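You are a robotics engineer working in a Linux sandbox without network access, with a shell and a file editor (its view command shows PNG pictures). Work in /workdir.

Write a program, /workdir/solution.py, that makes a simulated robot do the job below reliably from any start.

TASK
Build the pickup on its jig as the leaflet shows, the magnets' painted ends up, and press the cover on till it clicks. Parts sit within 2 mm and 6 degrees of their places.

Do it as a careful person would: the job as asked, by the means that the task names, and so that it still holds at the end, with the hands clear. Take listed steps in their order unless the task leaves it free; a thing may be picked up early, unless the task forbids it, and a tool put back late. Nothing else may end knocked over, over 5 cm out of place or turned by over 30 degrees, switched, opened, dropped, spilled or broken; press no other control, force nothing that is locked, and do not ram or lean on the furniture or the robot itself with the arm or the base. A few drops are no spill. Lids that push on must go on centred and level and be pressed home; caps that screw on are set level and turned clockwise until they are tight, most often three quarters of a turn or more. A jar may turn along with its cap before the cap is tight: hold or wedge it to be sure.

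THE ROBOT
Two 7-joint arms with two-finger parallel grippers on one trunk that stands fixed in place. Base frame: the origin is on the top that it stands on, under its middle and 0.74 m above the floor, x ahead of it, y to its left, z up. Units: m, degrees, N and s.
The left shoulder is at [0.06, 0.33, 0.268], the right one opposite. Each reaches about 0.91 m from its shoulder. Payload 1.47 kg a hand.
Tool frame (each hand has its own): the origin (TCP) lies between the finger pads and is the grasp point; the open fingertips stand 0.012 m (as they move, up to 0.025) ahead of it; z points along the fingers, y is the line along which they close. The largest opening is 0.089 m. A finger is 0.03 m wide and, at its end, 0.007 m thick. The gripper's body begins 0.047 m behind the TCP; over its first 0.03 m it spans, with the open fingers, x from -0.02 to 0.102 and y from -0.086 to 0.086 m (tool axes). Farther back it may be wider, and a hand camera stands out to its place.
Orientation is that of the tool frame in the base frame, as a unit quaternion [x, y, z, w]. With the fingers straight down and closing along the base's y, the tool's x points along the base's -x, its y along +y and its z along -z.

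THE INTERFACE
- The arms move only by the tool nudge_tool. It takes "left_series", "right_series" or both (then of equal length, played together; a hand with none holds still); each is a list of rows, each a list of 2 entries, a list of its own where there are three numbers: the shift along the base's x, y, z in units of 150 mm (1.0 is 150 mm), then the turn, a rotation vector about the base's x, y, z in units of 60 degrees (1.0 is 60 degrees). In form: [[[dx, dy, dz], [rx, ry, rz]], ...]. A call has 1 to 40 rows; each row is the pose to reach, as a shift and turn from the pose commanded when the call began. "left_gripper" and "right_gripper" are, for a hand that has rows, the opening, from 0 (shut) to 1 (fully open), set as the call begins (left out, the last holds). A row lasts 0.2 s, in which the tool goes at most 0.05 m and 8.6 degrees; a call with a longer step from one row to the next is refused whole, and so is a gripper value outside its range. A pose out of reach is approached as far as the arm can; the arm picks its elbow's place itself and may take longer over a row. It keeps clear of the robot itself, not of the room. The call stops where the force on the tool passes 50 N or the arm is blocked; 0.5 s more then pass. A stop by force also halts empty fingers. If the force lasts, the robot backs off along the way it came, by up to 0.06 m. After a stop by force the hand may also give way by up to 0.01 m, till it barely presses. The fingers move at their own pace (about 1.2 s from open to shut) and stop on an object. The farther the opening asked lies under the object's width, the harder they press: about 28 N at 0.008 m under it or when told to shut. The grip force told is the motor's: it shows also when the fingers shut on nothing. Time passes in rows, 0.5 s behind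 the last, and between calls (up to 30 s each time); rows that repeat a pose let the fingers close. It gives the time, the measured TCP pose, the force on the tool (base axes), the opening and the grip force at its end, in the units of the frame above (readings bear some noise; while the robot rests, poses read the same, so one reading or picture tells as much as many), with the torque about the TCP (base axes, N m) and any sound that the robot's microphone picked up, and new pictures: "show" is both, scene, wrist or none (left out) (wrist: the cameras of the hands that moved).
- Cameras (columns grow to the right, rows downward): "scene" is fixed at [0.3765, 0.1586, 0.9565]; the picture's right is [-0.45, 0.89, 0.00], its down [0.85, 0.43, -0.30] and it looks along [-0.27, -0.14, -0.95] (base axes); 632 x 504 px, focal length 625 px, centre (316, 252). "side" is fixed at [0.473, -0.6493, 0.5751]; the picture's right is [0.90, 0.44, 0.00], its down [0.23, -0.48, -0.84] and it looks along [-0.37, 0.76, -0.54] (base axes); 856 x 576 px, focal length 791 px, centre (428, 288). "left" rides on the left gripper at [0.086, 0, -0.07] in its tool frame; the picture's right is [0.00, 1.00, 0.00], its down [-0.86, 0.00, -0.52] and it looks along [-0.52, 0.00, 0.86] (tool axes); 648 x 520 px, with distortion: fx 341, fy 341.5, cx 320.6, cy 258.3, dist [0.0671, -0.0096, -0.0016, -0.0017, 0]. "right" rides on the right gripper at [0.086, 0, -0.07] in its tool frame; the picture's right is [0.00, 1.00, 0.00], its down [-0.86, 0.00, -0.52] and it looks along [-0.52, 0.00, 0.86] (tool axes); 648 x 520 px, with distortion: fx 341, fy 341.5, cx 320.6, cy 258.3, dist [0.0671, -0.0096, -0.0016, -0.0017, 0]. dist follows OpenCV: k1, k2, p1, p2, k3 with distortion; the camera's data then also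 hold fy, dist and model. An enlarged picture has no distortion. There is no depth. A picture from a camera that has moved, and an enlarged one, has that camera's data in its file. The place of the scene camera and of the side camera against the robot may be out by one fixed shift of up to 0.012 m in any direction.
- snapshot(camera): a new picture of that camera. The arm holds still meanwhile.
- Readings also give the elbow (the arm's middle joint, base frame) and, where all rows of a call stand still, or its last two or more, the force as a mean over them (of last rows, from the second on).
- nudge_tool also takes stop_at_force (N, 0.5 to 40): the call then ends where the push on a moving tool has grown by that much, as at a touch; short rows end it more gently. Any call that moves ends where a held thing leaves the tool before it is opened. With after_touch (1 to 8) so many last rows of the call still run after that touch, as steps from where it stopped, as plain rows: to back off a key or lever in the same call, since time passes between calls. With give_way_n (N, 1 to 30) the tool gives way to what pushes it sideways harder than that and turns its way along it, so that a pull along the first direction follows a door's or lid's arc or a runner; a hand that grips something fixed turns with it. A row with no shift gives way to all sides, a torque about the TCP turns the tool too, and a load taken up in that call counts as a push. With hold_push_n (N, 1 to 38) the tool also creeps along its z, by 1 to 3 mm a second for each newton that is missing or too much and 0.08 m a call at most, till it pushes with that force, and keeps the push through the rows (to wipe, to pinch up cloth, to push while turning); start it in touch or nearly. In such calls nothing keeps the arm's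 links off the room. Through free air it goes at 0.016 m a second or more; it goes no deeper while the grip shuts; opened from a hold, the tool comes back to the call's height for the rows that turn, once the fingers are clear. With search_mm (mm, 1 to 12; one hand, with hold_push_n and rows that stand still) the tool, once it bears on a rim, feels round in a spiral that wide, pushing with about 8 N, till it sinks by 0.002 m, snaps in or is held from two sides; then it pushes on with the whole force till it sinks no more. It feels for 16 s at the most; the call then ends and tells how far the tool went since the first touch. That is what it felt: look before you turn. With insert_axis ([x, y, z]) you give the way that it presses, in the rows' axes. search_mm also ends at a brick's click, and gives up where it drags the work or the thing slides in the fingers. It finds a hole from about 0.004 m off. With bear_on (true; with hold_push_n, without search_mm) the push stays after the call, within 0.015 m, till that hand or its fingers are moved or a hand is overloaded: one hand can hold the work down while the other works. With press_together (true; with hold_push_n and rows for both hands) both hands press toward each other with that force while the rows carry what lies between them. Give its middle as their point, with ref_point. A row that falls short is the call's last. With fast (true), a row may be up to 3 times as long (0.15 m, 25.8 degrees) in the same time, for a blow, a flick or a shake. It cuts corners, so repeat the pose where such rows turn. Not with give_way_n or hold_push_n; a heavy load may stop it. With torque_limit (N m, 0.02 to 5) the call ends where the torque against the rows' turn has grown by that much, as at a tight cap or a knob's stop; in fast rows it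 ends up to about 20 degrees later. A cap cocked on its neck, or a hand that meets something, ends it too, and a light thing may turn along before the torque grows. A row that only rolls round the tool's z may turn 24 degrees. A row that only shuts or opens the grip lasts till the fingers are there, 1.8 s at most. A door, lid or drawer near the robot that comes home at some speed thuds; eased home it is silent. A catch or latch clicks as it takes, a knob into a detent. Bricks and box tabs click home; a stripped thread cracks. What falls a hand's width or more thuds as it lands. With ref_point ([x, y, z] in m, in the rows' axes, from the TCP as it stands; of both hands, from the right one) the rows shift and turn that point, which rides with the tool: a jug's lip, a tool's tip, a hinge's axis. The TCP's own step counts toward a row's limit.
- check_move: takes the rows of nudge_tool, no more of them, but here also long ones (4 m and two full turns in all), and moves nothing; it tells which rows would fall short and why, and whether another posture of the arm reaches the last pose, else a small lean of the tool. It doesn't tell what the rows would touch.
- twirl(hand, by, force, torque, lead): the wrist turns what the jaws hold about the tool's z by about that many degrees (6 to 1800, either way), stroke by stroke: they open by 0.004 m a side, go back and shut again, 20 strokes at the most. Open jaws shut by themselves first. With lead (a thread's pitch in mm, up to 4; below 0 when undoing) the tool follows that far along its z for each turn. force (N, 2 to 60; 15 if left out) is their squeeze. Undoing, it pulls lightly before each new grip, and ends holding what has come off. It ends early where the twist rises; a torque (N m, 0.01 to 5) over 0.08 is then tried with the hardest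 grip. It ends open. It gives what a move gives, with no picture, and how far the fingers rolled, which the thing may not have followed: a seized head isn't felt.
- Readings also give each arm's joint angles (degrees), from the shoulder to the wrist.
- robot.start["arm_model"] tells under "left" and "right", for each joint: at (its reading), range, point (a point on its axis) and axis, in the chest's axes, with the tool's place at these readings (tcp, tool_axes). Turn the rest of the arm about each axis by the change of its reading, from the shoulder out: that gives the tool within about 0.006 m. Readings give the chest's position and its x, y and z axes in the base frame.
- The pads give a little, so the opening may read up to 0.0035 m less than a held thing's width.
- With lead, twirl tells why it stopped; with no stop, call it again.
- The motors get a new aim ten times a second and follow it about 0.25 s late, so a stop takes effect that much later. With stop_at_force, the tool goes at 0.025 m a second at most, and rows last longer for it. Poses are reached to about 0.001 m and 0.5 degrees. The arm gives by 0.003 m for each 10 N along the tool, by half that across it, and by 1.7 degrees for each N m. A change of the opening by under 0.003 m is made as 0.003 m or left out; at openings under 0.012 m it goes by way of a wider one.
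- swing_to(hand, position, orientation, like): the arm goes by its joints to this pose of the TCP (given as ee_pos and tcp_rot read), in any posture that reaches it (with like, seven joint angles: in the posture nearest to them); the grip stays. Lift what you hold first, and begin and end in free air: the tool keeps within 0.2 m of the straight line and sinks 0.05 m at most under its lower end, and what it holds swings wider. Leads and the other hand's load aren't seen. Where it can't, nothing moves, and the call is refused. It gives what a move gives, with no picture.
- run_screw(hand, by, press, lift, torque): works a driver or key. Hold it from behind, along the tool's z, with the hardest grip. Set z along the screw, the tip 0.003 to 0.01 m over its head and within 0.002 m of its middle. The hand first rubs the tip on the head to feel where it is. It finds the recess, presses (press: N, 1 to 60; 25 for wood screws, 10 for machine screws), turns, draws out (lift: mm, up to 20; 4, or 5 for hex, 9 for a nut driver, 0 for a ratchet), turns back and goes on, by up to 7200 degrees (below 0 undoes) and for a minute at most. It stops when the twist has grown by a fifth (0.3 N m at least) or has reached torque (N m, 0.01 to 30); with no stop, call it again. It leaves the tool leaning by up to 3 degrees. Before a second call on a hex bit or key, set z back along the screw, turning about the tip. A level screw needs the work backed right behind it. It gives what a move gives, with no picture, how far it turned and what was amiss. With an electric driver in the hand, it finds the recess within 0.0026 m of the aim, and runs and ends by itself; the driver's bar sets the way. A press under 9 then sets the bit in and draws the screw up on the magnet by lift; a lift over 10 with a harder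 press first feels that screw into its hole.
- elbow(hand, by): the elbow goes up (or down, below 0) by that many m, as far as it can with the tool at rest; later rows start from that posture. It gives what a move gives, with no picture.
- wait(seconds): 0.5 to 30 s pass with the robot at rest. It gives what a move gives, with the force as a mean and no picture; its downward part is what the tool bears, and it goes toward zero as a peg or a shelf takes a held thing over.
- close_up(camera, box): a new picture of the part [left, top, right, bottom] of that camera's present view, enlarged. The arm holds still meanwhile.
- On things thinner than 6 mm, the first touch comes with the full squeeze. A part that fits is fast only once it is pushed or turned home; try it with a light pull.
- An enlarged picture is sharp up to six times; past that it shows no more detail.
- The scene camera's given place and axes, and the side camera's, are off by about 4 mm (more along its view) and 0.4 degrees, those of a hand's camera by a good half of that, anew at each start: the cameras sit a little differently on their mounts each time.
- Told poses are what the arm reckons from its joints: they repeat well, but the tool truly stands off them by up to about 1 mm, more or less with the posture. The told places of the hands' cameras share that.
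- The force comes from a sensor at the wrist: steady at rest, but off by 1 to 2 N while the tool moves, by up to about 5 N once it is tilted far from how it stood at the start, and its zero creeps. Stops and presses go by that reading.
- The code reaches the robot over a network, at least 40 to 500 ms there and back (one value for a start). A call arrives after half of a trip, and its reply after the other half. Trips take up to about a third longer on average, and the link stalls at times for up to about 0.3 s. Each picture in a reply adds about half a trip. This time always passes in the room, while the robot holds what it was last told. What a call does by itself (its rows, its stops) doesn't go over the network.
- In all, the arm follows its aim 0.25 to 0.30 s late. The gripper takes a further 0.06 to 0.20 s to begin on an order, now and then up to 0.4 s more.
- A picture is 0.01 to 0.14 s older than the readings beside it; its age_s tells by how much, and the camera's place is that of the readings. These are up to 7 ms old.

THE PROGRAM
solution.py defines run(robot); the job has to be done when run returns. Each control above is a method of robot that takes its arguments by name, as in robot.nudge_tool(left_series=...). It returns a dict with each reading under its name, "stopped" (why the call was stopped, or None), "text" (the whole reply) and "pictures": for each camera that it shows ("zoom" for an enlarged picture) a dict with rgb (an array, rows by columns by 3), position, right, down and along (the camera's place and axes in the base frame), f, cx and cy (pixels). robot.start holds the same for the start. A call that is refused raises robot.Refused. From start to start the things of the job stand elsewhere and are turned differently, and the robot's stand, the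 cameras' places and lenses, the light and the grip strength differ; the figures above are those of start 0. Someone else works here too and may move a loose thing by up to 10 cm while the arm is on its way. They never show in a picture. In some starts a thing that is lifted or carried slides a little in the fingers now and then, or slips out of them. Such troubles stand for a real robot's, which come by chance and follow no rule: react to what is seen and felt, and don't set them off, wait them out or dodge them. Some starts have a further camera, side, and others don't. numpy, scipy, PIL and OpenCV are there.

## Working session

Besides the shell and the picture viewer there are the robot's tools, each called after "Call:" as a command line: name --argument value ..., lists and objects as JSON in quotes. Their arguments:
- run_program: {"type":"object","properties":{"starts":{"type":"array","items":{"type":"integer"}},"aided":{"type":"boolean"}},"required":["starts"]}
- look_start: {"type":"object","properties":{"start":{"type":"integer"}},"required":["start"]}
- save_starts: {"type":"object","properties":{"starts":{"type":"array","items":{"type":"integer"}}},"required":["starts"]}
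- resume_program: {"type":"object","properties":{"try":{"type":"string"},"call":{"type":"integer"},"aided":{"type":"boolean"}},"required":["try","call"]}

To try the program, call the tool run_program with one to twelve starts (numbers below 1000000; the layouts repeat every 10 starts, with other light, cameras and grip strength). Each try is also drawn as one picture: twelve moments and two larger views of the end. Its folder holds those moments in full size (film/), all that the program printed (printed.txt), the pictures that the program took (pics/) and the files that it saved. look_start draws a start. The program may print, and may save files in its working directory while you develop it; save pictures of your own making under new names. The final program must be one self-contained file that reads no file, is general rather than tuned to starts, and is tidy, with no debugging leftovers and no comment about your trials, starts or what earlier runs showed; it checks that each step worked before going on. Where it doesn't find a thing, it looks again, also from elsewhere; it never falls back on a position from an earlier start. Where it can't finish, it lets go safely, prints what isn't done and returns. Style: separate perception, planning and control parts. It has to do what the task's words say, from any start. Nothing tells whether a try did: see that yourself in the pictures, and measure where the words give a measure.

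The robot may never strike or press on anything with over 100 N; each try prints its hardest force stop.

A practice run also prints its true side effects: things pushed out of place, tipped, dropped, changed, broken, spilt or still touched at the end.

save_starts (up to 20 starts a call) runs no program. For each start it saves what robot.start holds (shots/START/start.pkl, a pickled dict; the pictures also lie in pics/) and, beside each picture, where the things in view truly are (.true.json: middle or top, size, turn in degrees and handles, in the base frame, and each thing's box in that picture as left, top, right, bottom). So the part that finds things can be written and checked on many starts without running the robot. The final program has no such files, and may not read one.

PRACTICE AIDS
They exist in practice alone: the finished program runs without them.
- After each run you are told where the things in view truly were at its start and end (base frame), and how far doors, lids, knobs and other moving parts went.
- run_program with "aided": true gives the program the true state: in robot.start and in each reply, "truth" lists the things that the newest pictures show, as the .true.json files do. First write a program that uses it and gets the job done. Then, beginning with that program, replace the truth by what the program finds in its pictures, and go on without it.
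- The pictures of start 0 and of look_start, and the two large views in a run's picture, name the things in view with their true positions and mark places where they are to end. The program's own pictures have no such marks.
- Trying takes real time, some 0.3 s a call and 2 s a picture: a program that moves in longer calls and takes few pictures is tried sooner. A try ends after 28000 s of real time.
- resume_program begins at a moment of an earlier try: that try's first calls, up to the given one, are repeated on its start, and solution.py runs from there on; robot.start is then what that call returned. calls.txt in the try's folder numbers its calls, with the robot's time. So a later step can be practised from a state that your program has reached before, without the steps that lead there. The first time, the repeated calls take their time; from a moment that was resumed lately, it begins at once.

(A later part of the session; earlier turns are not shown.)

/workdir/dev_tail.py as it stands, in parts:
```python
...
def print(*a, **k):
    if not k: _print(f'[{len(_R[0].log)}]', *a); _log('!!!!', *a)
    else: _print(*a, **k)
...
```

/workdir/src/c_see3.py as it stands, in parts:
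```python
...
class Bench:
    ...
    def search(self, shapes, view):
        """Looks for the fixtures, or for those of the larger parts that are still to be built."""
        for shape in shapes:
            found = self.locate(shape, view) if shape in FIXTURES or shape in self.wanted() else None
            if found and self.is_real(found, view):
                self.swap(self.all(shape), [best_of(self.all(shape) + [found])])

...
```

```bash
cd /workdir; cat src/e_plan.py; cat dev_tail.py
```

```text
# ======================================================================================
# Planning: which hand takes a thing, how, in which posture and by which way
# ======================================================================================

TRUNK = [Solid(circle(46), 0, 92), Solid(rectangle(186, 50, x=-22), 92, 112),
         Solid(circle(20), 0, 700, rigid((-15, 0, 110), spin("y", -14)))]
ARM_FEET = [Solid(circle(62, 60, y), 0, 12) for y in (-330, 330)]
# What the cameras don't look at stays out of bounds: the room beyond the bench, and the neighbours' places.
OUT_OF_BOUNDS = [Solid(rectangle(400, 3000, x=x), 0, 2000) for x in (-460, 810)]
OUT_OF_BOUNDS += [Solid(rectangle(3000, 800, y=y), 0, 300) for y in (-1060, 1060)]
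OUT_OF_BOUNDS += [Solid(rectangle(3000, 400, y=y), 0, 2000) for y in (-1080, 1080)]
UNSEEN_ROWS = [Solid(rectangle(600, 3000, x=x), 0, 280) for x in (-400, 620)]  # where tall things may stand
PARKED = np.array([90.0, -30, 0, 40, 0, 110, 0])
AWKWARD_COST = 160.0  # above which a grasp is worth a closer look, or making room for
DETOUR_COST = 1000.0  # of a grasp that only serves to set a part down somewhere else
SWING_COST = 120.0  # of carrying a part high, by the joints, in place of straight and low
TRAVEL_FLOOR = 56.0  # no part of a hand that goes by the joints comes lower
LOW_FLOOR, SKIM = 17.0, 9.0  # a part that is carried low keeps so far over this height, and over all that is higher


def back_row(jig, leaflet):
    """Whatever may stand along the back of the table, and wherever the leaflet may stand if it was not seen."""
    stand = LEAFLET.solids[0]
    unseen = [] if leaflet else [Solid(stand.outline, -400, 400, jig.pose @ rigid((0, 165, 0)) @ stand.pose)]
    return [Solid(rectangle(3000, 600, y=650), 0, 300, jig.pose)] + unseen


def is_tall(solid):
    return solid.high > 60


def other_hand(hand):
    return HANDS[1 - HANDS.index(hand)]


@cache
def finger_points(width, opening):
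    """Points that fill the room that the fingertips take up as they close from an opening to a width."""
    across = np.linspace(width / 2, opening / 2 + 7, 4)
    blades = list(itertools.product(np.linspace(-15, 15, 11), across, (0, -6, -12, -19, -26)))
    bosses = list(itertools.product((-8, -3, 3, 8), [opening / 2 + 13], (-8, -14, -20, -26)))
    points = np.array(blades + bosses) + [0, 0, tip_reach(width)]
    return np.vstack([points, points * [1, -1, 1]])


def shortfall(value, wanted):
    return np.maximum(wanted - value, 0)


def spheres_apart(centres, radii, other_centres, other_radii):
    """The least gap between two sets of spheres, for each of a stack."""
    squares = ((centres ** 2).sum(2)[:, :, None] + (other_centres ** 2).sum(2)[:, None]
               - 2 * centres @ other_centres.transpose(0, 2, 1))
    return (np.sqrt(np.maximum(squares, 0)) - radii[:, None] - other_radii).min((1, 2))


def between(start, goal, step):
    """Postures on the straight way from one to another."""
    return np.linspace(start, goal, int(np.abs(goal - start).max() / step) + 2)


def load_spheres(shape, grip, width):
    """Spheres, in the tool frame, that mark out a hand, its fingertips and the part between them."""
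    tips = list(itertools.product((-15, 0, 15), (-width / 2 - 7, width / 2 + 7), tip_reach(width) - np.array([0, 15])))
    points = np.vstack([tips, carried(grip, shape.edges[::len(shape.edges) // 60 + 1, 0])])
    return np.vstack([hand_spheres(width), np.c_[points, np.zeros(len(points))]])


def bowed(start, goal, bow, long_way):
    """Tool poses on a bow from one pose to another, turning about the upright the short or the long way round."""
    turn, chord = goal[:3, :3] @ start[:3, :3].T, gap(start, goal)[:3]
    yaw = wrapped(2 * heading(Rotation.from_matrix(turn).as_quat()[[3, 2]]))
    tip = untwist(rigid(R=spin("z", -yaw) @ turn))
    yaw -= np.copysign(360, yaw) * long_way
    count = int(max(np.linalg.norm(chord) * (1 + 2 * abs(bow)) / 16, np.hypot(yaw, np.linalg.norm(tip)) / 6)) + 2
    return np.array([rigid(start[:3, 3] + t * chord + 4 * t * (1 - t) * bow * np.cross(UP, chord),
                           spin("z", t * yaw) @ twist(t * tip)[:3, :3] @ start[:3, :3]) for t in np.linspace(0, 1, count)])


def skimming(way, load, room):
    """The poses of a way, each at the height at which a load just passes over what lies there."""
    centres, radii = np.array([carried(pose, load[:, :3]) for pose in way]), load[:, 3]
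    floor = np.full(centres.shape[:2], LOW_FLOOR)
    for solid in room:
        heights = solid.corners[:, 2]
        if heights.max() > LOW_FLOOR and not is_tall(solid):
            over = solid.distance(centres * [1, 1, 0] + UP * heights.mean()) < radii + 12
            floor[over] = np.maximum(floor[over], heights.max())
    rises = (floor + SKIM + radii - centres[..., 2]).max(1)
    rises[[0, -1]] = np.maximum(rises[[0, -1]], 0)
    rows = np.arange(len(way))
    levels = (way[:, 2, 3] + rises - 8 * np.maximum(np.abs(rows - rows[:, None]) - 1, 0)).max(1)
    return [raised(pose, level - pose[2, 3]) for pose, level in zip(way, levels)]


@dataclass(eq=False)
class Option:
    """A pose in which a hand could do a piece of work, and the shift that takes it clear of the work."""
    hand: str
    tool: np.ndarray
    cost: float
    jaws: tuple = (40.0, 40.0)  # the openings between which the fingers move there
    way_out: tuple = (0, 0, 0)
    thing: Thing = None
    grasp: Grasp = None
    hover: np.ndarray = None  # the pose above it at which the hand is free to travel
    posture: np.ndarray = None  # the arm's, while it hovers
    way: list = None  # the poses by which a part is carried there straight and low

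    @property
    def close(self):
        return shifted(self.tool, self.way_out)


def viewpoints(centre, distance, yaws, mounts):
    """Options for looking at a point past the fingers, the more nearly from above the better."""
    options = []
    for hand, yaw, lean in itertools.product(HANDS, yaws, (-16, -34, 2, -48)):
        R = fingers_down(yaw, lean)
        eye = centre - distance * R @ spin("y", -16) @ UP
        options.append(Option(hand, rigid(eye - R @ mounts[hand][:3, 3], R), 1.5 * abs(lean + 16)))
    return options


class Planner:
    """Ranks poses and postures by their distance from the robot itself, its limits and the room, and finds ways."""

    def __init__(self, start):
        self.arms = {hand: Arm(start, hand) for hand in HANDS}
        self.columns = np.vstack([arm.column for arm in self.arms.values()])
        self.chance = np.random.default_rng(0)
        self.shunned = []  # options that came to nothing
        self.refused = {hand: [] for hand in HANDS}  # postures by or to which the robot would not go

    def keep_off(self, centres, radii):
        """How far each of a stack of sets of spheres is from the arms' columns."""
        return spheres_apart(centres, radii, self.columns[None, :, :3], self.columns[:, 3])

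    def slanted(self, tool, shift, opening):
        """A shift upwards, slanted in the plane of the pads as far as the hand needs to get past the columns."""
        guard, across = guard_spheres(opening), tool[:3, 1]
        nearest = min(self.arms.values(), key=lambda arm: np.linalg.norm(arm.shoulder - tool[:3, 3]))
        outward = unit((tool[:3, 3] - nearest.shoulder) * [1, 1, 0])
        for slant in np.linspace(0, 0.6, 7):
            way = shift + slant * np.linalg.norm(shift) * (outward - across * (across @ outward))
            keep_off = self.keep_off(carried(tool, guard[:, :3]) + np.linspace(0, way, 8)[:, None], guard[:, 3])
            if keep_off.min() > min(keep_off[0] - 0.5, 8):
                break
        return way

    def hovering(self, tool, opening):
        """The pose above a tool pose at which the hand is free to travel."""
        spheres = np.vstack([hand_spheres(40.0), LOAD_SPHERE])
        rise = max(TRAVEL_FLOOR + 10 - (carried(tool, spheres[:, :3])[:, 2] - spheres[:, 3]).min(), 0)
        return shifted(tool, self.slanted(tool, UP * rise, opening))

    def hand_cost(self, tool, jaws, room):
        """The cost of a tool pose's nearness to things; infinite if the hand would touch one."""
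        tips, spheres = carried(tool, finger_points(*jaws)), hand_spheres(jaws[1])
        centres, radii = carried(tool, spheres[:, :3]), spheres[:, 3]
        guard = guard_spheres(jaws[1])
        keep_off = self.keep_off(carried(tool, guard[None, :, :3]), guard[:, 3])[0]
        if keep_off < 1.5 or tips[:, 2].min() < 0.2:
            return np.inf
        finger_room, hand_room = 99.0, (centres[:, 2] - radii).min()
        for solid in room + TRUNK:
            distance = solid.distance(tool[:3, 3])
            if distance < 70:
                finger_room = min(finger_room, solid.distance(tips).min())
            if distance < 200:
                hand_room = min(hand_room, (solid.distance(centres) - radii).min())
            if finger_room < 0.2 or hand_room < 0:
                return np.inf
        return 1.5 * shortfall(finger_room, 5) ** 2 + 2 * shortfall(hand_room, 15) + 0.6 * shortfall(keep_off, 13) ** 2

    def robot_room(self, hand, centres, radii, link, idle):
        """How near each of a stack of arms comes to itself, to the other arm in the posture idle, and to the trunk."""
        own = np.min([spheres_apart(centres[:, link == k], radii[link == k], centres[:, link <= k - 3], radii[link <= k - 3])
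                      for k in (5, 6, 7)], 0)
        centres, radii = centres[:, link >= 3], radii[link >= 3]
        other = spheres_apart(centres, radii, *self.arms[other_hand(hand)].spheres(idle, 40.0)[:2])
        trunk = np.min([(solid.distance(centres) - radii).min(1) for solid in TRUNK], 0)
        return np.column_stack([own, other, trunk])

    def posture_costs(self, hand, postures, opening, room):
        arm = self.arms[hand]
        centres, radii, link = arm.spheres(postures, opening)
        robot = self.robot_room(hand, centres, radii, link, PARKED).min(1)
        centres, radii = centres[:, (link >= 2) & (link < 7)], radii[(link >= 2) & (link < 7)]
        lowest = (centres[..., 2] - radii).min(1)
        clear = np.min([lowest] + [(solid.distance(centres) - radii).min(1) - 16 * is_tall(solid)
                                   for solid in room if solid.high > lowest.min() - 50], 0)
        margin, shoulder, elbow, wrist = arm.margin(postures), postures[:, 1], postures[:, 3], np.abs(postures[:, 5])
        costs = (0.03 * shortfall(robot, 50) ** 2 + 0.04 * shortfall(clear, 50) ** 2 + 0.1 * shortfall(margin, 25) ** 2
                 + 0.05 * shortfall(shoulder, -70) ** 2 + 0.05 * shortfall(elbow, 65) ** 2 + 0.05 * shortfall(wrist, 25) ** 2
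                 + 0.04 * np.abs(postures[:, [2, 4]]).sum(1))
        return np.where((robot > 3) & (clear > 8) & (margin > 3) & (elbow > 32), costs, np.inf)

    def ranked(self, options, now, room):
        """Yields the options that the robot can take up, each with a posture, the cheaper ones first.

        now: the present posture of each arm; a long way from there counts against an option.
        """
        order, unknown = itertools.count(), 16  # what is put on an option's cost till its posture is known
        queue = [(option.cost + unknown, next(order), False, option) for option in options]
        heapq.heapify(queue)
        while queue:
            _, _, is_clear, option = heapq.heappop(queue)
            if option.posture is not None:
                yield from filter(None, [self.confirmed(option, room)])
            elif not is_clear:
                cost = option.cost + self.hand_cost(option.tool, option.jaws, room) + 40 * self.failures_like(option)
                if np.isfinite(cost):
                    heapq.heappush(queue, (cost + unknown, next(order), True, replace(option, cost=cost)))
            else:
                for cost, posture in self.best_postures(option, now[option.hand], room):
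                    heapq.heappush(queue, (cost, next(order), True, replace(option, cost=cost, posture=posture)))

    def confirmed(self, option, room):
        """An option with the pose and the posture in which the arm hovers above it; None if it can't go down from there."""
        opening = option.jaws[1]
        if option.thing and option.thing.corners[:, 2].min() < 3:
            option = replace(option, way_out=self.slanted(option.tool, option.thing.way_out, opening))
        hover = self.hovering(option.close, opening)
        postures = [self.arms[option.hand].follow(option.posture, pose) for pose in (option.tool, hover)]
        if any(posture is None for posture in postures):
            return None
        cost = (sum(self.hand_cost(pose, option.jaws, room) for pose in [option.tool, *np.linspace(option.close, hover, 4)])
                + self.posture_costs(option.hand, np.array(postures), opening, room).sum())
        return replace(option, hover=hover, posture=postures[1]) if np.isfinite(cost) else None

    def failures_like(self, option):
        gaps = [gap(failed.tool, option.tool) for failed in self.shunned if failed.hand == option.hand]
        return sum(np.linalg.norm(way[:3]) < 25 and np.linalg.norm(way[3:]) < 20 for way in gaps)

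    def refusals_near(self, hand, postures):
        return sum((np.abs(postures - refused).max(1) < 12 for refused in self.refused[hand]), np.zeros(len(postures)))

    def best_postures(self, option, now, room):
        """Yields (cost, posture) for a few unlike postures that reach an option's pose."""
        postures = self.arms[option.hand].postures(option.tool, 6.0)
        if len(postures):
            way = np.abs(postures - now)
            costs = option.cost + 0.015 * way.sum(1) + 0.1 * shortfall(150, way[:, 0]) + 12 * (way.max(1) > 35)
            costs += self.posture_costs(option.hand, postures, option.jaws[1], room) + 30 * self.refusals_near(option.hand, postures)
            costs += sum(80 * (np.abs(postures - failed.posture).max(1) < 30) for failed in self.shunned if failed.hand == option.hand)
            for _ in range(3):
                best = costs.argmin()
                if np.isfinite(costs[best]):
                    yield costs[best], postures[best]
                costs[np.abs(postures - postures[best]).max(1) < 40] = np.inf

    def carrying(self, start, posture, options, load, room, ceiling=DETOUR_COST):
        """The cheapest of some options to which a hand can carry its load straight and low, with that way; or None."""
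        options = [replace(option, cost=option.cost + self.hand_cost(option.tool, option.jaws, room) + 40 * self.failures_like(option)
                           + 0.05 * np.linalg.norm(gap(start, option.tool)[3:])) for option in options]
        best = Option(None, None, ceiling)
        for option in sorted(options, key=lambda option: option.cost)[:8]:
            for bow, long_way in ((0, False), (0.15, False), (-0.15, False), (0, True), (0.35, False), (-0.35, False)):
                cost = option.cost + 80 * abs(bow) + 25 * long_way
                if cost + 15 < best.cost:
                    way = skimming(bowed(start, option.close, bow, long_way), load, room)
                    cost += self.way_cost(option, posture, way, room)
                    best = replace(option, cost=cost, way=way) if cost < best.cost else best
        return best if best.way else None

    def way_cost(self, option, posture, way, room):
        """The cost of the postures that an arm drifts through on a way to an option; infinite if it can't follow."""
        postures = []
        for pose in way[:-1:2] + [way[-1], option.tool]:
            posture = self.arms[option.hand].follow(posture, pose)
            if posture is None:
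                return np.inf
            postures.append(posture)
        leeway = self.leeway(option.hand, np.array(postures), option.jaws[1], room, PARKED)[:, :-1]
        costs = self.posture_costs(option.hand, np.array(postures), option.jaws[1], room)
        return costs[-1] + 0.3 * costs.max() if (leeway >= np.minimum(leeway[[0, -1]].min(0) - 2, 15)).all() else np.inf

    def resting_places(self, thing, room):
        """Yields (pose, cost) for places to set a thing down: where it was, and on the bare table near there."""
        x, y, _ = thing.pose[:3, 3]
        level = thing.pose if thing.lies else flat(x, y, 0, heading(thing.pose[:3, 0]))
        level = raised(level, -Thing(thing.shape, level).corners[:, 2].min())
        yield thing.pose, 150
        for distance, direction in itertools.product((30, 50, 75), range(0, 360, 30)):
            pose = shifted(level, distance * level_direction(direction))
            corners = Thing(thing.shape, pose).corners
            free = min(self.keep_off(corners[None], np.full(len(corners), 70.0))[0],
                       *(solid.distance(corners).min() - 80 * (solid in TRUNK) for solid in room + TRUNK))
            if free > 3:
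                yield pose, distance / 5 + 3 * shortfall(free, 30)

    def leeway(self, hand, postures, opening, room, idle):
        """For each posture: the room to the robot's own parts, to each tall thing, and to the floor of travel."""
        centres, radii, link = self.arms[hand].spheres(postures, opening, loaded=True)
        moving, guard = link >= 2, guard_spheres(opening)
        return np.column_stack([self.robot_room(hand, centres, radii, link, idle),
                                self.keep_off(self.arms[hand].on_tool(postures, guard[:, :3]), guard[:, 3]),
                                *[(solid.distance(centres[:, moving]) - radii[moving]).min(1) for solid in filter(is_tall, room)],
                                (centres[:, moving, 2] - radii[moving]).min(1) - TRAVEL_FLOOR])

    def route(self, hand, start, goal, opening, room, idle, berth):
        """Postures that lead from one to another by straight joint moves with a wide berth, or None."""
        ends = self.leeway(hand, np.array([start, goal]), opening, room, idle).min(0)
        wanted = np.minimum(ends - 2, berth * np.r_[25, 100, 35, np.full(len(ends) - 4, 25), 0])

        def clear_share(a, b):
            postures = between(a, b, 2.5)
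            clear = (self.leeway(hand, postures, opening, room, idle) >= wanted).all(1)
            for refused in self.refused[hand]:
                clear &= np.abs(postures - refused).max(1) >= min(15, 0.7 * np.abs([start, goal] - refused).max(1).min())
            return 1.0 if clear.all() else max(clear.argmin() - 1, 0) / len(clear)

        path = [start, goal] if clear_share(start, goal) == 1 else self.explore(hand, start, goal, clear_share)
        if path is None:
            return None
        route = [start]
        while len(path) > 1:
            farthest = next(k for k in range(len(path) - 1, 0, -1) if k == 1 or clear_share(path[0], path[k]) == 1)
            route.append(path[farthest])
            path = path[farthest:]
        return [leg for a, b in zip(route, route[1:]) for leg in self.legs(hand, a, b)]

    def explore(self, hand, start, goal, clear_share):
        """Grows a tree of clear moves from either end until the two meet."""
        limits = self.arms[hand].limits + [8, -8]
        trees = [[[start]], [[goal]]]

        def grow(tree, towards):
            branch = min(tree, key=lambda path: np.abs(path[-1] - towards)[:6].sum())
            share = clear_share(branch[-1], towards)
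            tree.append(branch + [branch[-1] + share * (towards - branch[-1])])
            return tree[-1], share == 1

        for turn in range(300):
            centre = start + self.chance.random() * (goal - start)
            sample = np.clip(centre + self.chance.normal(0, 20 + turn / 4, 7), *limits.T)
            ours, _ = grow(trees[turn % 2], sample)
            theirs, met = grow(trees[1 - turn % 2], ours[-1])
            if met:
                return (ours + theirs[-2::-1])[::-1 if turn % 2 else 1]
        return None

    def legs(self, hand, start, goal):
        """A joint move cut into pieces, in each of which the tool keeps near a straight line."""
        for count in range(1, 9):
            postures = np.linspace(start, goal, 2 * count + 1)
            points = self.arms[hand].frames(postures)[1][:, 7]
            bulge = np.linalg.norm(points[1::2] - (points[:-1:2] + points[2::2]) / 2, axis=1)
            if bulge.max() < 60 and np.abs(goal - start)[:6].max() < 90 * count:
                break
        return list(postures[2::2])


import pickle as _pickle, time as _time, traceback as _tb, functools as _ft
np.set_printoptions(precision=1, suppress=True, linewidth=200)
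_LOG = open('log.txt', 'w'); _R = [None]; _SNAP = []
def _log(*a):
    r = _R[0]; print(f'[{len(r.log):3d} {r.t:5.0f}]', *a, file=_LOG, flush=True)
class _Rec:
    def __init__(s, robot):
        s.r, s.start, s.Refused, s.log, s.t0, s.t, s.truth = robot, robot.start, robot.Refused, [], _time.time(), 0, {}
    def __getattr__(s, name):
        def f(**kw):
            try: r = getattr(s.r, name)(**kw)
            except s.r.Refused as e:
                s.log.append((name, kw, 'Refused: ' + str(e))); _log('   REFUSED', name, str(e)[:200]); raise
            s.log.append((name, kw, r)); s.t = r.get('t', s.t)
            if name == 'close_up':
                s.truth = r.get('truth', []); _log('   picture', kw['camera'])
            elif name == 'check_move':
                if 'short' in r['text']: _log('   check SHORT', r['text'][-170:])
            else:
                h = kw.get('hand') or ('left' if 'left_series' in kw else 'right')
                extra = [l for l in r['text'].split('\n') if not l.startswith(('left_', 'right_', 'chest', 't:', 'left joints', 'right joints'))]
                q = np.array(r[h + '_joint angles'])
                _log('  ', name[:5], h[0], np.array(r[h + '_ee_pos']) * 1e3, 'w', round(r[h + '_grip_width'] * 1e3, 1), 'F', np.array(r[h + '_force']), q.round().astype(int),
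                     ('dq %.0f' % np.abs(q - kw['like']).max()) if 'like' in kw else '', *[f'{k}={v}' for k, v in kw.items() if k in ('stop_at_force', 'search_mm')], ' | '.join(extra)[:170])
            return r
        return f
_NAME = {PLATE: 'copper base plate', BOBBIN: 'wound bobbin', COVER: 'pickup cover', JIG: 'pickup jig', RACK: 'magnet rack', BOARD: 'pickup parts board', RED_MAGNET: 'red-tipped pole magnet', BLUE_MAGNET: 'blue-tipped pole magnet', LEAFLET: 'pickup leaflet'}
def _s(t):
    if isinstance(t, Thing):
        s = f'<{t.shape.name[:6]} {t.pose[:3, 3]} y{heading(t.pose[:3, 0]):.0f} t{t.tilt:.1f} s{t.support:.2f}/{t.sight:.2f}'
        c = t.middle if t.shape not in (PLATE, BOBBIN) else t.middle - 4 * t.pose[:3, 1]
        cand = [x for x in _R[0].truth if x['name'] == _NAME.get(t.shape) and 'centre' in x]
        if cand and t.shape is not LEAFLET:
            x = min(cand, key=lambda x: np.linalg.norm(np.array(x['centre']) * 1e3 - c)); e = c - np.array(x['centre']) * 1e3
            if np.linalg.norm(e) < 30: s += f" err{e} tt{x.get('tilt')}"
        return s + '>'
    if isinstance(t, Option):
        return f'<opt {t.hand} c{t.cost:.0f} {t.tool[:3, 3]} lean{angle_between(t.tool[:3, 2], -UP):.0f} yaw{heading(t.tool[:3, 0]):.0f} g{t.grasp.cost if t.grasp else 0:.0f} {None if t.posture is None else t.posture.round().astype(int)}>'
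    if isinstance(t, Step): return t.name
    if isinstance(t, list): return '[' + ' '.join(_s(x) for x in t) + ']'
    if isinstance(t, np.ndarray): return str(t[:3, 3] if t.shape == (4, 4) else t)
    return str(t)
def _wrap(owner, name, show=lambda a, r: _s(r)):
    f = owner[name] if isinstance(owner, dict) else getattr(owner, name)
    def g(*a, **k):
        t0 = _time.process_time(); r = f(*a, **k); _log(name, show(a, r), f'({_time.process_time() - t0:.1f}s)'); return r
    owner.__setitem__(name, g) if isinstance(owner, dict) else setattr(owner, name, g)
def _snap(tag, view, things): _SNAP.append((len(_R[0].log), tag, view.pose, [(t.shape.name, t.pose) for t in things if t]))
def _things(a, r): _snap('review', a[1], a[0].things); return '\n      '.join([''] + [_s(t) for t in a[0].things if a[1].frames(t.middle)])
_wrap(Bench, 'review', _things)
_wrap(Bench, 'measure', lambda a, r: (_snap('measure', a[2][0], [r]), _s(r))[1])
_wrap(Bench, 'sight_assembly', lambda a, r: (_snap('jig', a[1], [a[0].one(JIG)] + a[0].assembly()), f'{_s(r)} {_s(a[0].one(JIG))}')[1])
_wrap(Bench, 'lift_of')
_wrap(globals(), 'find_held', lambda a, r: (_snap('held', a[3], [r]), f'{_s(r)} moved {gap(a[2], inverse(a[1]) @ r.pose)}')[1])
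_wrap(globals(), 'true_mount', lambda a, r: None if r is None else gap(inverse(a[1]) @ a[0].pose, r))
_wrap(Job, 'carry'); _wrap(Job, 'plan_pick'); _wrap(Job, 'follow_up'); _wrap(Job, 'press'); _wrap(Job, 'insert', lambda a, r: f'search={a[3]} lift {r:.1f}'); _wrap(Job, 'set_aside'); _wrap(Job, 'make_room'); _wrap(Job, 'look_closer'); _wrap(Job, 'look_behind_jig', lambda a, r: _s(a[0].bench.all(LEAFLET)))
_wrap(Planner, 'route', lambda a, r: r and len(r)); _wrap(Planner, 'explore', lambda a, r: r and len(r))
_wrap(Job, 'build', lambda a, r: '=========== done ' + a[1].name)
_glide = Hands.glide
def _g(self, hand, way):
    arm, q = Arm(self.robot.start, hand), self.posture(hand)
    for p in way: q = q if q is None else arm.follow(q, p)
    r = _glide(self, hand, way); _log('glide', r, len(way), 'drift', None if q is None else (self.posture(hand) - q).round().astype(int)); return r
Hands.glide = _g
_DROP = DROPRATE; _rng = np.random.default_rng(); _due = {}
class _Dropper:
    def __init__(s, robot): s.r, s.start, s.Refused, s.t, s.w = robot, robot.start, robot.Refused, 0, {}
    def drop(s, h, rows):
        _log('   DROP'); still = [[[0, 0, 0], [0, 0, 0]]]
        s.r.nudge_tool(**{h + '_series': rows or still, h + '_gripper': (s.w[h] + 0.008) / 0.0889}); del _due[h]
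        r = s.r.nudge_tool(**{h + '_series': still, h + '_gripper': 0}); r['stopped'] = 'the held thing left the tool'; return r
    def __getattr__(s, name):
        def f(**kw):
            h = kw.get('hand') or kw.get('camera') or ('left' if 'left_series' in kw else 'right'); g = kw.get(h + '_gripper')
            if g: _due.pop(h, None)
            if name == 'nudge_tool' and h in _due and s.t + 0.2 * len(kw[h + '_series']) + 0.5 > _due[h] and len(kw) == 1:
                rows = np.array(kw[h + '_series']); k = int(np.clip((_due[h] - s.t) / 0.2, 0, len(rows) - 1))
                if k: s.r.nudge_tool(**{h + '_series': rows[:k].tolist()})
                return s.drop(h, (rows[k:k + 3] - rows[k - 1] * (k > 0)).tolist() if k < 8 else (rows[k:k + 3] - rows[k - 1]).reshape(-1, 2, 3).__mul__([[1], [0]]).tolist())
            r = getattr(s.r, name)(**kw); s.t = r.get('t', s.t)
            if g == 0 and 0.004 < r[h + '_grip_width'] and abs(r[h + '_grip_width'] - 0.05) > 0.003 and _rng.random() < _DROP:
                _due[h], s.w[h] = s.t + _rng.uniform(1.5, 11), r[h + '_grip_width']
            return r
        return f
_print = print
def print(*a, **k):
    if not k: _print(f'[{len(_R[0].log)}]', *a); _log('!!!!', *a)
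    else: _print(*a, **k)
_run = run
def run(robot):
    rec = _R[0] = _Rec(_Dropper(robot) if _DROP else robot)
    try: _run(rec)
    except Exception: print(_tb.format_exc())
    print('real', round(_time.time() - rec.t0), 'cpu', round(_time.process_time()), 'sim', rec.t)
    _pickle.dump((robot.start, rec.log), open('rec.pkl', 'wb')); _pickle.dump(_SNAP, open('snap.pkl', 'wb'))
```

```bash
cd /workdir; ls -d */ | tr '\n' ' '; echo; cat lg.sh chk.sh; for f in $(ls -d tries/* runs/* 2>/dev/null | head -3); do echo $f; done
```

```text
pics/ runs/ shots/ src/ src_022/ src_027/ start0/ 
#!/bin/bash
# lg.sh run from to [regex to drop]
awk -v a=$2 -v b=$3 '/^\[/{n=substr($0,2,3)+0} n>=a&&n<=b' runs/$1/log.txt | grep -v -E "picture|route|${4:-zzzz}" | sed -E 's/ +/ /g; s/\[ /[/g; s/ \]/]/g; s/ \([0-9.]+s\)//; s/stopped in row/st/; s/the force on the tool changed by as much as was asked.*/touch/' | cut -c1-190
for r in runs/$1_*; do echo "== $r"; grep -E "leant|DROP|SHORT|glide False|!!!!|make_room True|set_aside.*\(([1-9]|0\.[1-9])|look_closer|out of reach|route None|search=True|thud|lift_of None|dq [2-9][0-9]|dq 1[0-9][0-9]" $r/log.txt | sed -E 's/ +/ /g; s/F \[[^]]*\]//; s/\[ /[/g; s/\(0\.0s\)//' | cut -c1-${2:-130} | head -${3:-14}; echo "refused $(grep -c REFUSED $r/log.txt)"; done
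runs/002_start2
runs/003_start4
runs/004_start4
```

```bash
cd /workdir; ls runs | sed 's/_start.*//' | uniq -c | tr '\n' ';'; echo; cat > slips.py <<'E'
import glob,re
for f in sorted(glob.glob('runs/*/log.txt')):
    L=open(f).read().split('\n')
    if any('DROP' in l for l in L): continue
    for i,l in enumerate(L):
        if 'left the tool' in l and '!!!!' not in l:
            t=int(l[4:10]); 
            # last closing
            j=i
            while j>0 and not re.search(r'follow_up',L[j]): j-=1
            k=j
            m=[x for x in L[j:i] if ' w ' in x]
            tg=int(m[2][4:10]) if len(m)>2 else -1
            w=re.search(r' w ([\d.]+)',m[2]).group(1) if len(m)>2 else ''
            print(f[5:-8],l[:11],'dt',t-tg,'w',w,re.sub(' +',' ',l[11:52]))
E
python3 slips.py
```

```text
      1 002;      1 003;      1 004;      1 005;      1 006;      1 007;      1 008;      1 009;      1 010;      1 011;      1 012;      1 013;      1 014;      2 015;     10 016;      1 017;      1 018;      4 019;      1 020;      4 021;      8 022;      3 023;      8 024;      4 025;      4 026;     12 027;      6 028;      1 029;      1 030;      1 031;      1 032;      1 033;      8 034;
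024_start9 [103   160] dt 3 w 6.3  nudge l [ 128.7 -213.9 120.8] w 0.0 
024_start9 [169   281] dt 4 w 6.3  swing l [ 149.7 -221.7 179.5] w 0.0 
027_start23 [ 69   140] dt 8 w 15.8  swing r [359.4 213.7 360.3] w 0.0 F [
027_start24 [ 35    82] dt 7 w 30.1  swing r [234.3 90.8 161.9] w 0.0 F [
027_start25 [331   537] dt 5 w 19.5  swing l [ 166.4 -118.3 120.8] w 0.0 
027_start26 [ 61   112] dt 5 w 16.0  swing r [214.5 46.2 130.2] w 0.0 F [
027_start27 [ 43    92] dt 15 w 29.9  nudge r [162.9 -24.7 56.2] w 0.0 F [
027_start27 [ 70   147] dt 3 w 15.9  nudge r [168.8 192.6 122.1] w 0.0 F [
027_start27 [301   542] dt 11 w 6.4  swing l [ 290.2 -306.2 315.3] w 0.0 
028_start20 [ 77   171] dt 4 w 66.7  nudge l [149.5 -78.2 77.9] w 52.3 F 
028_start24 [ 91   171] dt 3 w 6.5  nudge l [192.4 -40.9 79.8] w 0.0 F [
028_start24 [157   359] dt 2 w 6.5  nudge l [233.5 -82.9 59.4] w 0.0 F [
029_start6 [ 62   140] dt 3 w 42.2  nudge l [115.5 204. 51.3] w 26.2 F 
031_start6 [ 67   149] dt 1 w 0.0  nudge r [271. 14.7 35.5] w 0.0 F [
031_start6 [ 95   196] dt 2 w 0.0  nudge r [300.1 6.1 36.3] w 0.0 F [
```

```bash
cd /workdir; cat crop.py sn.py; ls runs/034_start4; grep -n "DROP" runs/034_start4/log.txt; tail -n 40 runs/034_start4/log.txt | cut -c1-170 | grep -v -E "picture|route" | head -30
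```

```text
# crop.py RUN x y z radius k1 k2 ... : enlarged crops round a point
exec(open('sn.py').read().split("if __name__")[0])
def crop(v,p,r,size=240,things=()):
    c=v.project(np.array(p,float)); s=size/(2*r*v.scale(np.array(p,float)))
    im=cv2.warpAffine(rgb(v),np.array([[s,0,size/2-s*c[0]],[0,s,size/2-s*c[1]]]),(size,size),flags=cv2.INTER_CUBIC)
    for t,col in zip(things,[(0,255,0),(0,255,255),(255,0,255)]*9):
        e=facing_edges(moved_edges(t.shape.edges,t.pose),v.eye,t.solids); e=e[v.shows(e[:,0])]
        for x in (v.project(e[:,0])-c)*s+size/2: cv2.circle(im,(int(x[0]*16),int(x[1]*16)),10,col,-1,cv2.LINE_AA,4)
    return im
if __name__=='__main__':
    ims=[]
    for spec in sys.argv[1:]:
        run,p,ks=spec.split(':'); R=Run(run); *p,r=map(float,p.split(','))
        for k in ks.split(','):
            v=R.view(int(k.strip('d'))); im=crop(v,p,r,things=R.things(int(k.strip('d'))) if 'd' in k else ()); cv2.putText(im,f'{k} {v.scale(np.array(p)):.1f}',(5,18),0,0.55,(0,255,255),1); ims.append(im)
    sheet(ims,5,1.0)
exec(open('/workdir/lib.py').read())
SH={s.name:s for s in (JIG,RACK,BOARD,LEAFLET,PLATE,BOBBIN,COVER,*MAGNETS)}
class Run:
    def __init__(s,run):
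        s.dir=f'/workdir/runs/{run}'; s.S,s.L=pickle.load(open(s.dir+'/rec.pkl','rb')); s.N=pickle.load(open(s.dir+'/snap.pkl','rb'))
    def readings(s,k):
        R=dict(s.S)
        for n,kw,r in s.L[:k]:
            if isinstance(r,dict): R.update(r)
        return R
    def view(s,k):
        n,kw,r=s.L[k-1]; assert n=='close_up',n; h=kw['camera']; R=s.readings(k); T=tool_of(R,h); w=1000*R[h+'_grip_width']
        pic=r['pictures']['zoom']; p0=camera_pose(pic)
        poses=[x[2] for x in s.N if x[0]>=k and np.linalg.norm(x[2][:3,3]-p0[:3,3])<12]
        v=View(pic,poses[0] if poses else p0,Thing(finger_shape(w),T).solids+TRUNK); v.tool=T; v.truth=r.get('truth'); return v
    def things(s,k,tag=None): return [Thing(SH[n],p) for x in s.N if x[0]==k and (tag is None or x[1]==tag) for n,p in x[3]]
if __name__=='__main__':
    R=Run(sys.argv[1]); ims=[]
    for a in sys.argv[2:]:
        k=int(a.strip('r')); v=R.view(k); im=rgb(v) if 'r' in a else draw(v,R.things(k)); cv2.putText(im,str(k),(5,25),0,0.8,(0,255,255),2); ims.append(im)
    sheet(ims,2 if len(ims)<=4 else 3,1.0 if len(ims)<=4 else 0.8)
calls.txt
film
film.png
log.txt
pics
printed.txt
rec.pkl
snap.pkl
solution.py
202:[103   170]    DROP
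289:[137   236]    DROP
[337   647] review 
      <red ma [116.1  15.1   3.1] y163 t90.0 s0.82/0.37 err[ -3.9  -9.5 -19.9] tt89>
      <jig [164.5  30.6   0. ] y-90 t0.1 s0.91/0.71 err[-2.5  0.6 -1. ] tt0>
      <rack [ 175.1 -179.3   -0. ] y90 t0.0 s1.00/0.84>
      <board [168.2 177.2  -0. ] y88 t0.3 s0.94/0.99 err[-2.8  0.3 -4.5] tt0>
      <cover [281.2 126.4   0.6] y61 t0.8 s0.97/1.00 err[-2.8  0.5  0.6] tt0>
      <red ma [118.3  27.3  20.9] y-25 t90.0 s0.73/1.00 err[-1.8  1.7 -2.1] tt89>
      <blue m [ 175.2 -191.1   10. ] y90 t0.0 s0.95/0.72 err[-1.8  0.9 -0.5] tt0>
      <blue m [ 218.2 -223.9   -0. ] y90 t0.0 s1.00/1.00 err[-1.8  1.1 -0.5] tt0>
      <blue m [79.3 63.5 -0. ] y-90 t0.0 s1.00/1.00 err[-2.7  0.5 -0.5] tt0>
      <blue m [ 210. -184.   -0.] y90 t0.0 s1.00/1.00 err[-2.   1.  -0.5] tt0> (1.3s)
[337   647] review 
      <rack [ 179.1 -180.9    0. ] y90 t0.1 s1.00/1.00>
      <blue m [ 179.  -192.9   10. ] y90 t0.0 s0.91/0.72 err[ 2.  -0.9 -0.5] tt0>
      <blue m [ 214.2 -185.7   -0. ] y90 t0.0 s0.97/1.00 err[ 2.2 -0.7 -0.5] tt0>
      <blue m [ 222.1 -225.8   -0. ] y90 t0.0 s0.78/1.00 err[ 2.1 -0.8 -0.5] tt0> (0.5s)
[337   647] plan_pick None (0.0s)
[338   657]    swing l [ 82.2 207.6 636.7] w 12.8 F [ 0.   0.  -0.5] [100 -52   1  87 -11 116  49] dq 4 
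[339   658]    swing l [ 60.1 196.  841.4] w 12.8 F [ 0.1 -0.4 -0.3] [ 88 -30   0  40   2 110  -1] dq 2 
[340   661]    swing r [137.8  73.9 574.2] w 31.6 F [ 0.5  0.1 -0.2] [ 74 -24  -1  93  12  81 -52] dq 1 
[341   664]    swing r [187.1  -5.6 160.1] w 31.6 F [ 0.4 -0.2  0.1] [  62  -18   -2  148   20   51 -102] dq 1 
[342   664] review 
      <red ma [116.1  15.1   3.1] y163 t90.0 s0.82/0.37 err[ -3.9  -9.5 -19.9] tt89>
      <jig [167.5  29.5   0. ] y-90 t0.1 s0.93/0.76 err[ 0.5 -0.5 -1. ] tt0>
      <red ma [120.9  24.1  20.9] y177 t90.0 s0.74/1.00 err[ 0.9 -0.5 -2.1] tt89>
      <blue m [82.2 62.7 -0. ] y-90 t0.0 s0.95/1.00 err[ 0.2 -0.3 -0.5] tt0> (1.1s)
[342   664] look_closer None (1.4s)
[342   664] plan_pick None (0.1s)
[342   664] plan_pick None (0.2s)
[342   664] make_room False (0.0s)
```

```bash
cd /workdir; grep -n "picture" runs/034_start4/log.txt | tail -3; python3 crop.py 034_start4:131,24,20,60:342,342d; for s in 6 8 2; do grep -n -E "DROP|!!!!" runs/034_start$s/log.txt | tail -4 | cut -c1-120; done
```

```text
926:[335   645]    picture left
929:[337   647]    picture left
960:[342   664]    picture right
615:[312   599]    DROP
617:[313   603] !!!! cover: the held thing left the tool
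744:[380   758] !!!! Stopped: the cover is nowhere to be seen. Not done: cover.
749:[382   766] !!!! real 1200 cpu 144 sim 765.7
130:[ 69   140]    DROP
132:[ 70   146] !!!! bobbin: the held thing left the tool
281:[137   312] !!!! Stopped: the bobbin is nowhere to be seen. Not done: bobbin, red magnet in hole 3, red magnet in ho
286:[139   321] !!!! real 526 cpu 80 sim 320.6
876:[375   804] !!!! blue magnet in hole 6: no clear way for the left arm
893:[375   804] !!!! blue magnet in hole 6: no clear way for the left arm
894:[375   804] !!!! Stopped: gave up on the blue magnet in hole 6. Not done: blue magnet in hole 6, cover.
910:[386   852] !!!! real 1639 cpu 479 sim 852.1
```

View /workdir/pics/a.png

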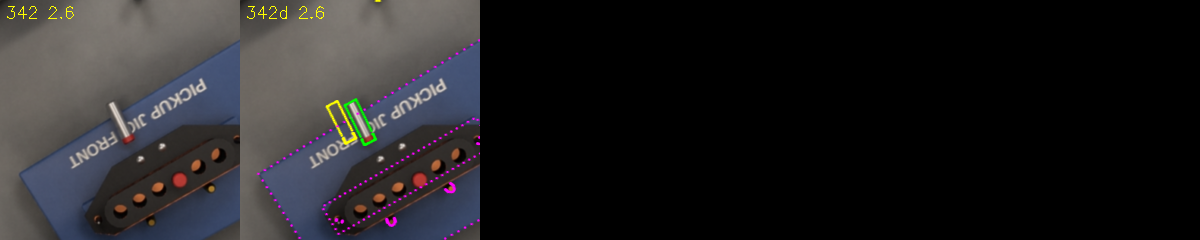

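```bash
cd /workdir; grep -n -E "DROP" runs/034_start2/log.txt; awk '/^\[/{n=substr($0,2,3)+0} n>=335&&n<=375' runs/034_start2/log.txt | grep -E "plan_pick|!!!!|REFUSED|swing|route|carry|set_aside|follow_up" | sed -E 's/ +/ /g; s/\[ /[/g; s/F \[[^]]*\]//' | cut -c1-200 | head -70
```

```text
121:[ 58   110]    DROP
342:[169   295]    DROP
447:[220   379]    DROP
551:[270   466]    DROP
722:[322   616]    DROP
[335 673] swing l [116.1 -0.7 391.8] w 0.0  [82 -28 7 118 -13 90 89] dq 4 
[336 673] route 1 (0.0s)
[337 675] swing l [116.6 259.7 391.9] w 0.0  [101 -74 1 136 -17 121 93] dq 4 
[338 675] plan_pick <opt left c251 [321.2 -142.2 25.2] lean0 yaw135 g0 [34 23 30 109 -14 52 -155]> (5.8s)
[338 675] route 2 (0.0s)
[339 693] swing l [142. 0.4 371.8] w 0.0  [94 -25 -7 117 -15 91 101] dq 1 
[340 694] swing l [279.5 -186.7 144.2] w 0.0  [82 25 -11 99 -12 61 108] dq 1 
[341 694] plan_pick <opt left c248 [316. -140.3 25.2] lean0 yaw128 g0 [23 25 43 110 -21 53 -156]> (4.6s)
[341 694] route 2 (0.1s)
[342 705] swing l [383.9 -187.8 133.9] w 0.0  [35 30 30 99 -28 49 -115] dq 0 
[343 707] swing l [315.7 -139.8 120.9] w 0.0  [23 26 43 110 -22 53 -156] dq 0 
[345 708] follow_up <opt left c248 [317. -140.5 25.2] lean0 yaw129 g0 [23 26 43 109 -21 53 -155]> (0.0s)
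[348 712] follow_up <opt left c248 [316.9 -140.2 25.2] lean0 yaw130 g0 [23 25 43 110 -21 53 -154]> (0.0s)
[353 723] route None (7.7s)
[353 723] route None (6.2s)
[353 723] route None (7.5s)
[353 723] route None (6.7s)
[353 723] route None (6.9s)
[353 723] route None (6.6s)
[353 723] route None (7.0s)
[353 723] route None (6.7s)
[353 723] !!!! blue magnet in hole 6: no clear way for the left arm
[353 723] route None (6.6s)
[353 723] route None (5.9s)
[353 723] route None (6.7s)
[353 723] route None (4.9s)
[353 723] route None (5.1s)
[353 723] route None (5.3s)
[353 723] route None (6.8s)
[353 723] route None (6.8s)
[353 723] !!!! blue magnet in hole 6: no clear way for the left arm
[355 755] carry <opt left c10 [332.2 -114.6 26.3] lean0 yaw130 g0 [20 26 42 114 -24 48 -155]> (0.1s)
[359 763] set_aside None (0.1s)
[359 763] plan_pick <opt left c260 [331.9 -114.2 25.2] lean0 yaw130 g0 [122 47 -77 110 51 67 155]> (5.7s)
[360 770] route 1 (0.0s)
[361 773] swing l [374.7 -72.9 145.1] w 12.9  [26 11 21 120 16 46 -84] dq 1 
[362 773] plan_pick <opt left c256 [332.8 -112.8 25.2] lean0 yaw129 g0 [121 44 -75 111 48 65 155]> (5.7s)
[362 773] route 3 (0.4s)
[363 782] swing l [296.6 -40.1 556.5] w 12.9  [56 -31 7 111 -18 59 -84] dq 1 
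[364 786] swing l [315.6 -111.7 230.1] w 12.9  [85 6 -30 111 14 62 36] dq 4 
[365 789] swing l [332.7 -113.3 121.3] w 12.9  [120 43 -74 111 47 64 156] dq 2 
[367 790] follow_up <opt left c256 [333.1 -113.9 25.2] lean0 yaw130 g0 [121 45 -75 111 49 65 156]> (0.0s)
[370 793] follow_up <opt left c256 [333.3 -113.2 25.2] lean0 yaw127 g0 [121 44 -74 111 48 65 154]> (0.0s)
[375 804] route None (4.1s)
[375 804] route None (3.5s)
[375 804] route None (3.0s)
[375 804] route None (3.1s)
[375 804] route None (3.0s)
[375 804] route None (3.1s)
[375 804] route None (3.4s)
[375 804] route None (3.4s)
[375 804] !!!! blue magnet in hole 6: no clear way for the left arm
[375 804] route None (3.5s)
[375 804] route None (3.7s)
[375 804] route None (3.3s)
[375 804] route None (3.9s)
[375 804] route None (4.8s)
[375 804] route None (4.6s)
[375 804] route None (4.4s)
[375 804] route None (4.4s)
[375 804] !!!! blue magnet in hole 6: no clear way for the left arm
[375 804] !!!! Stopped: gave up on the blue magnet in hole 6. Not done: blue magnet in hole 6, cover.
```

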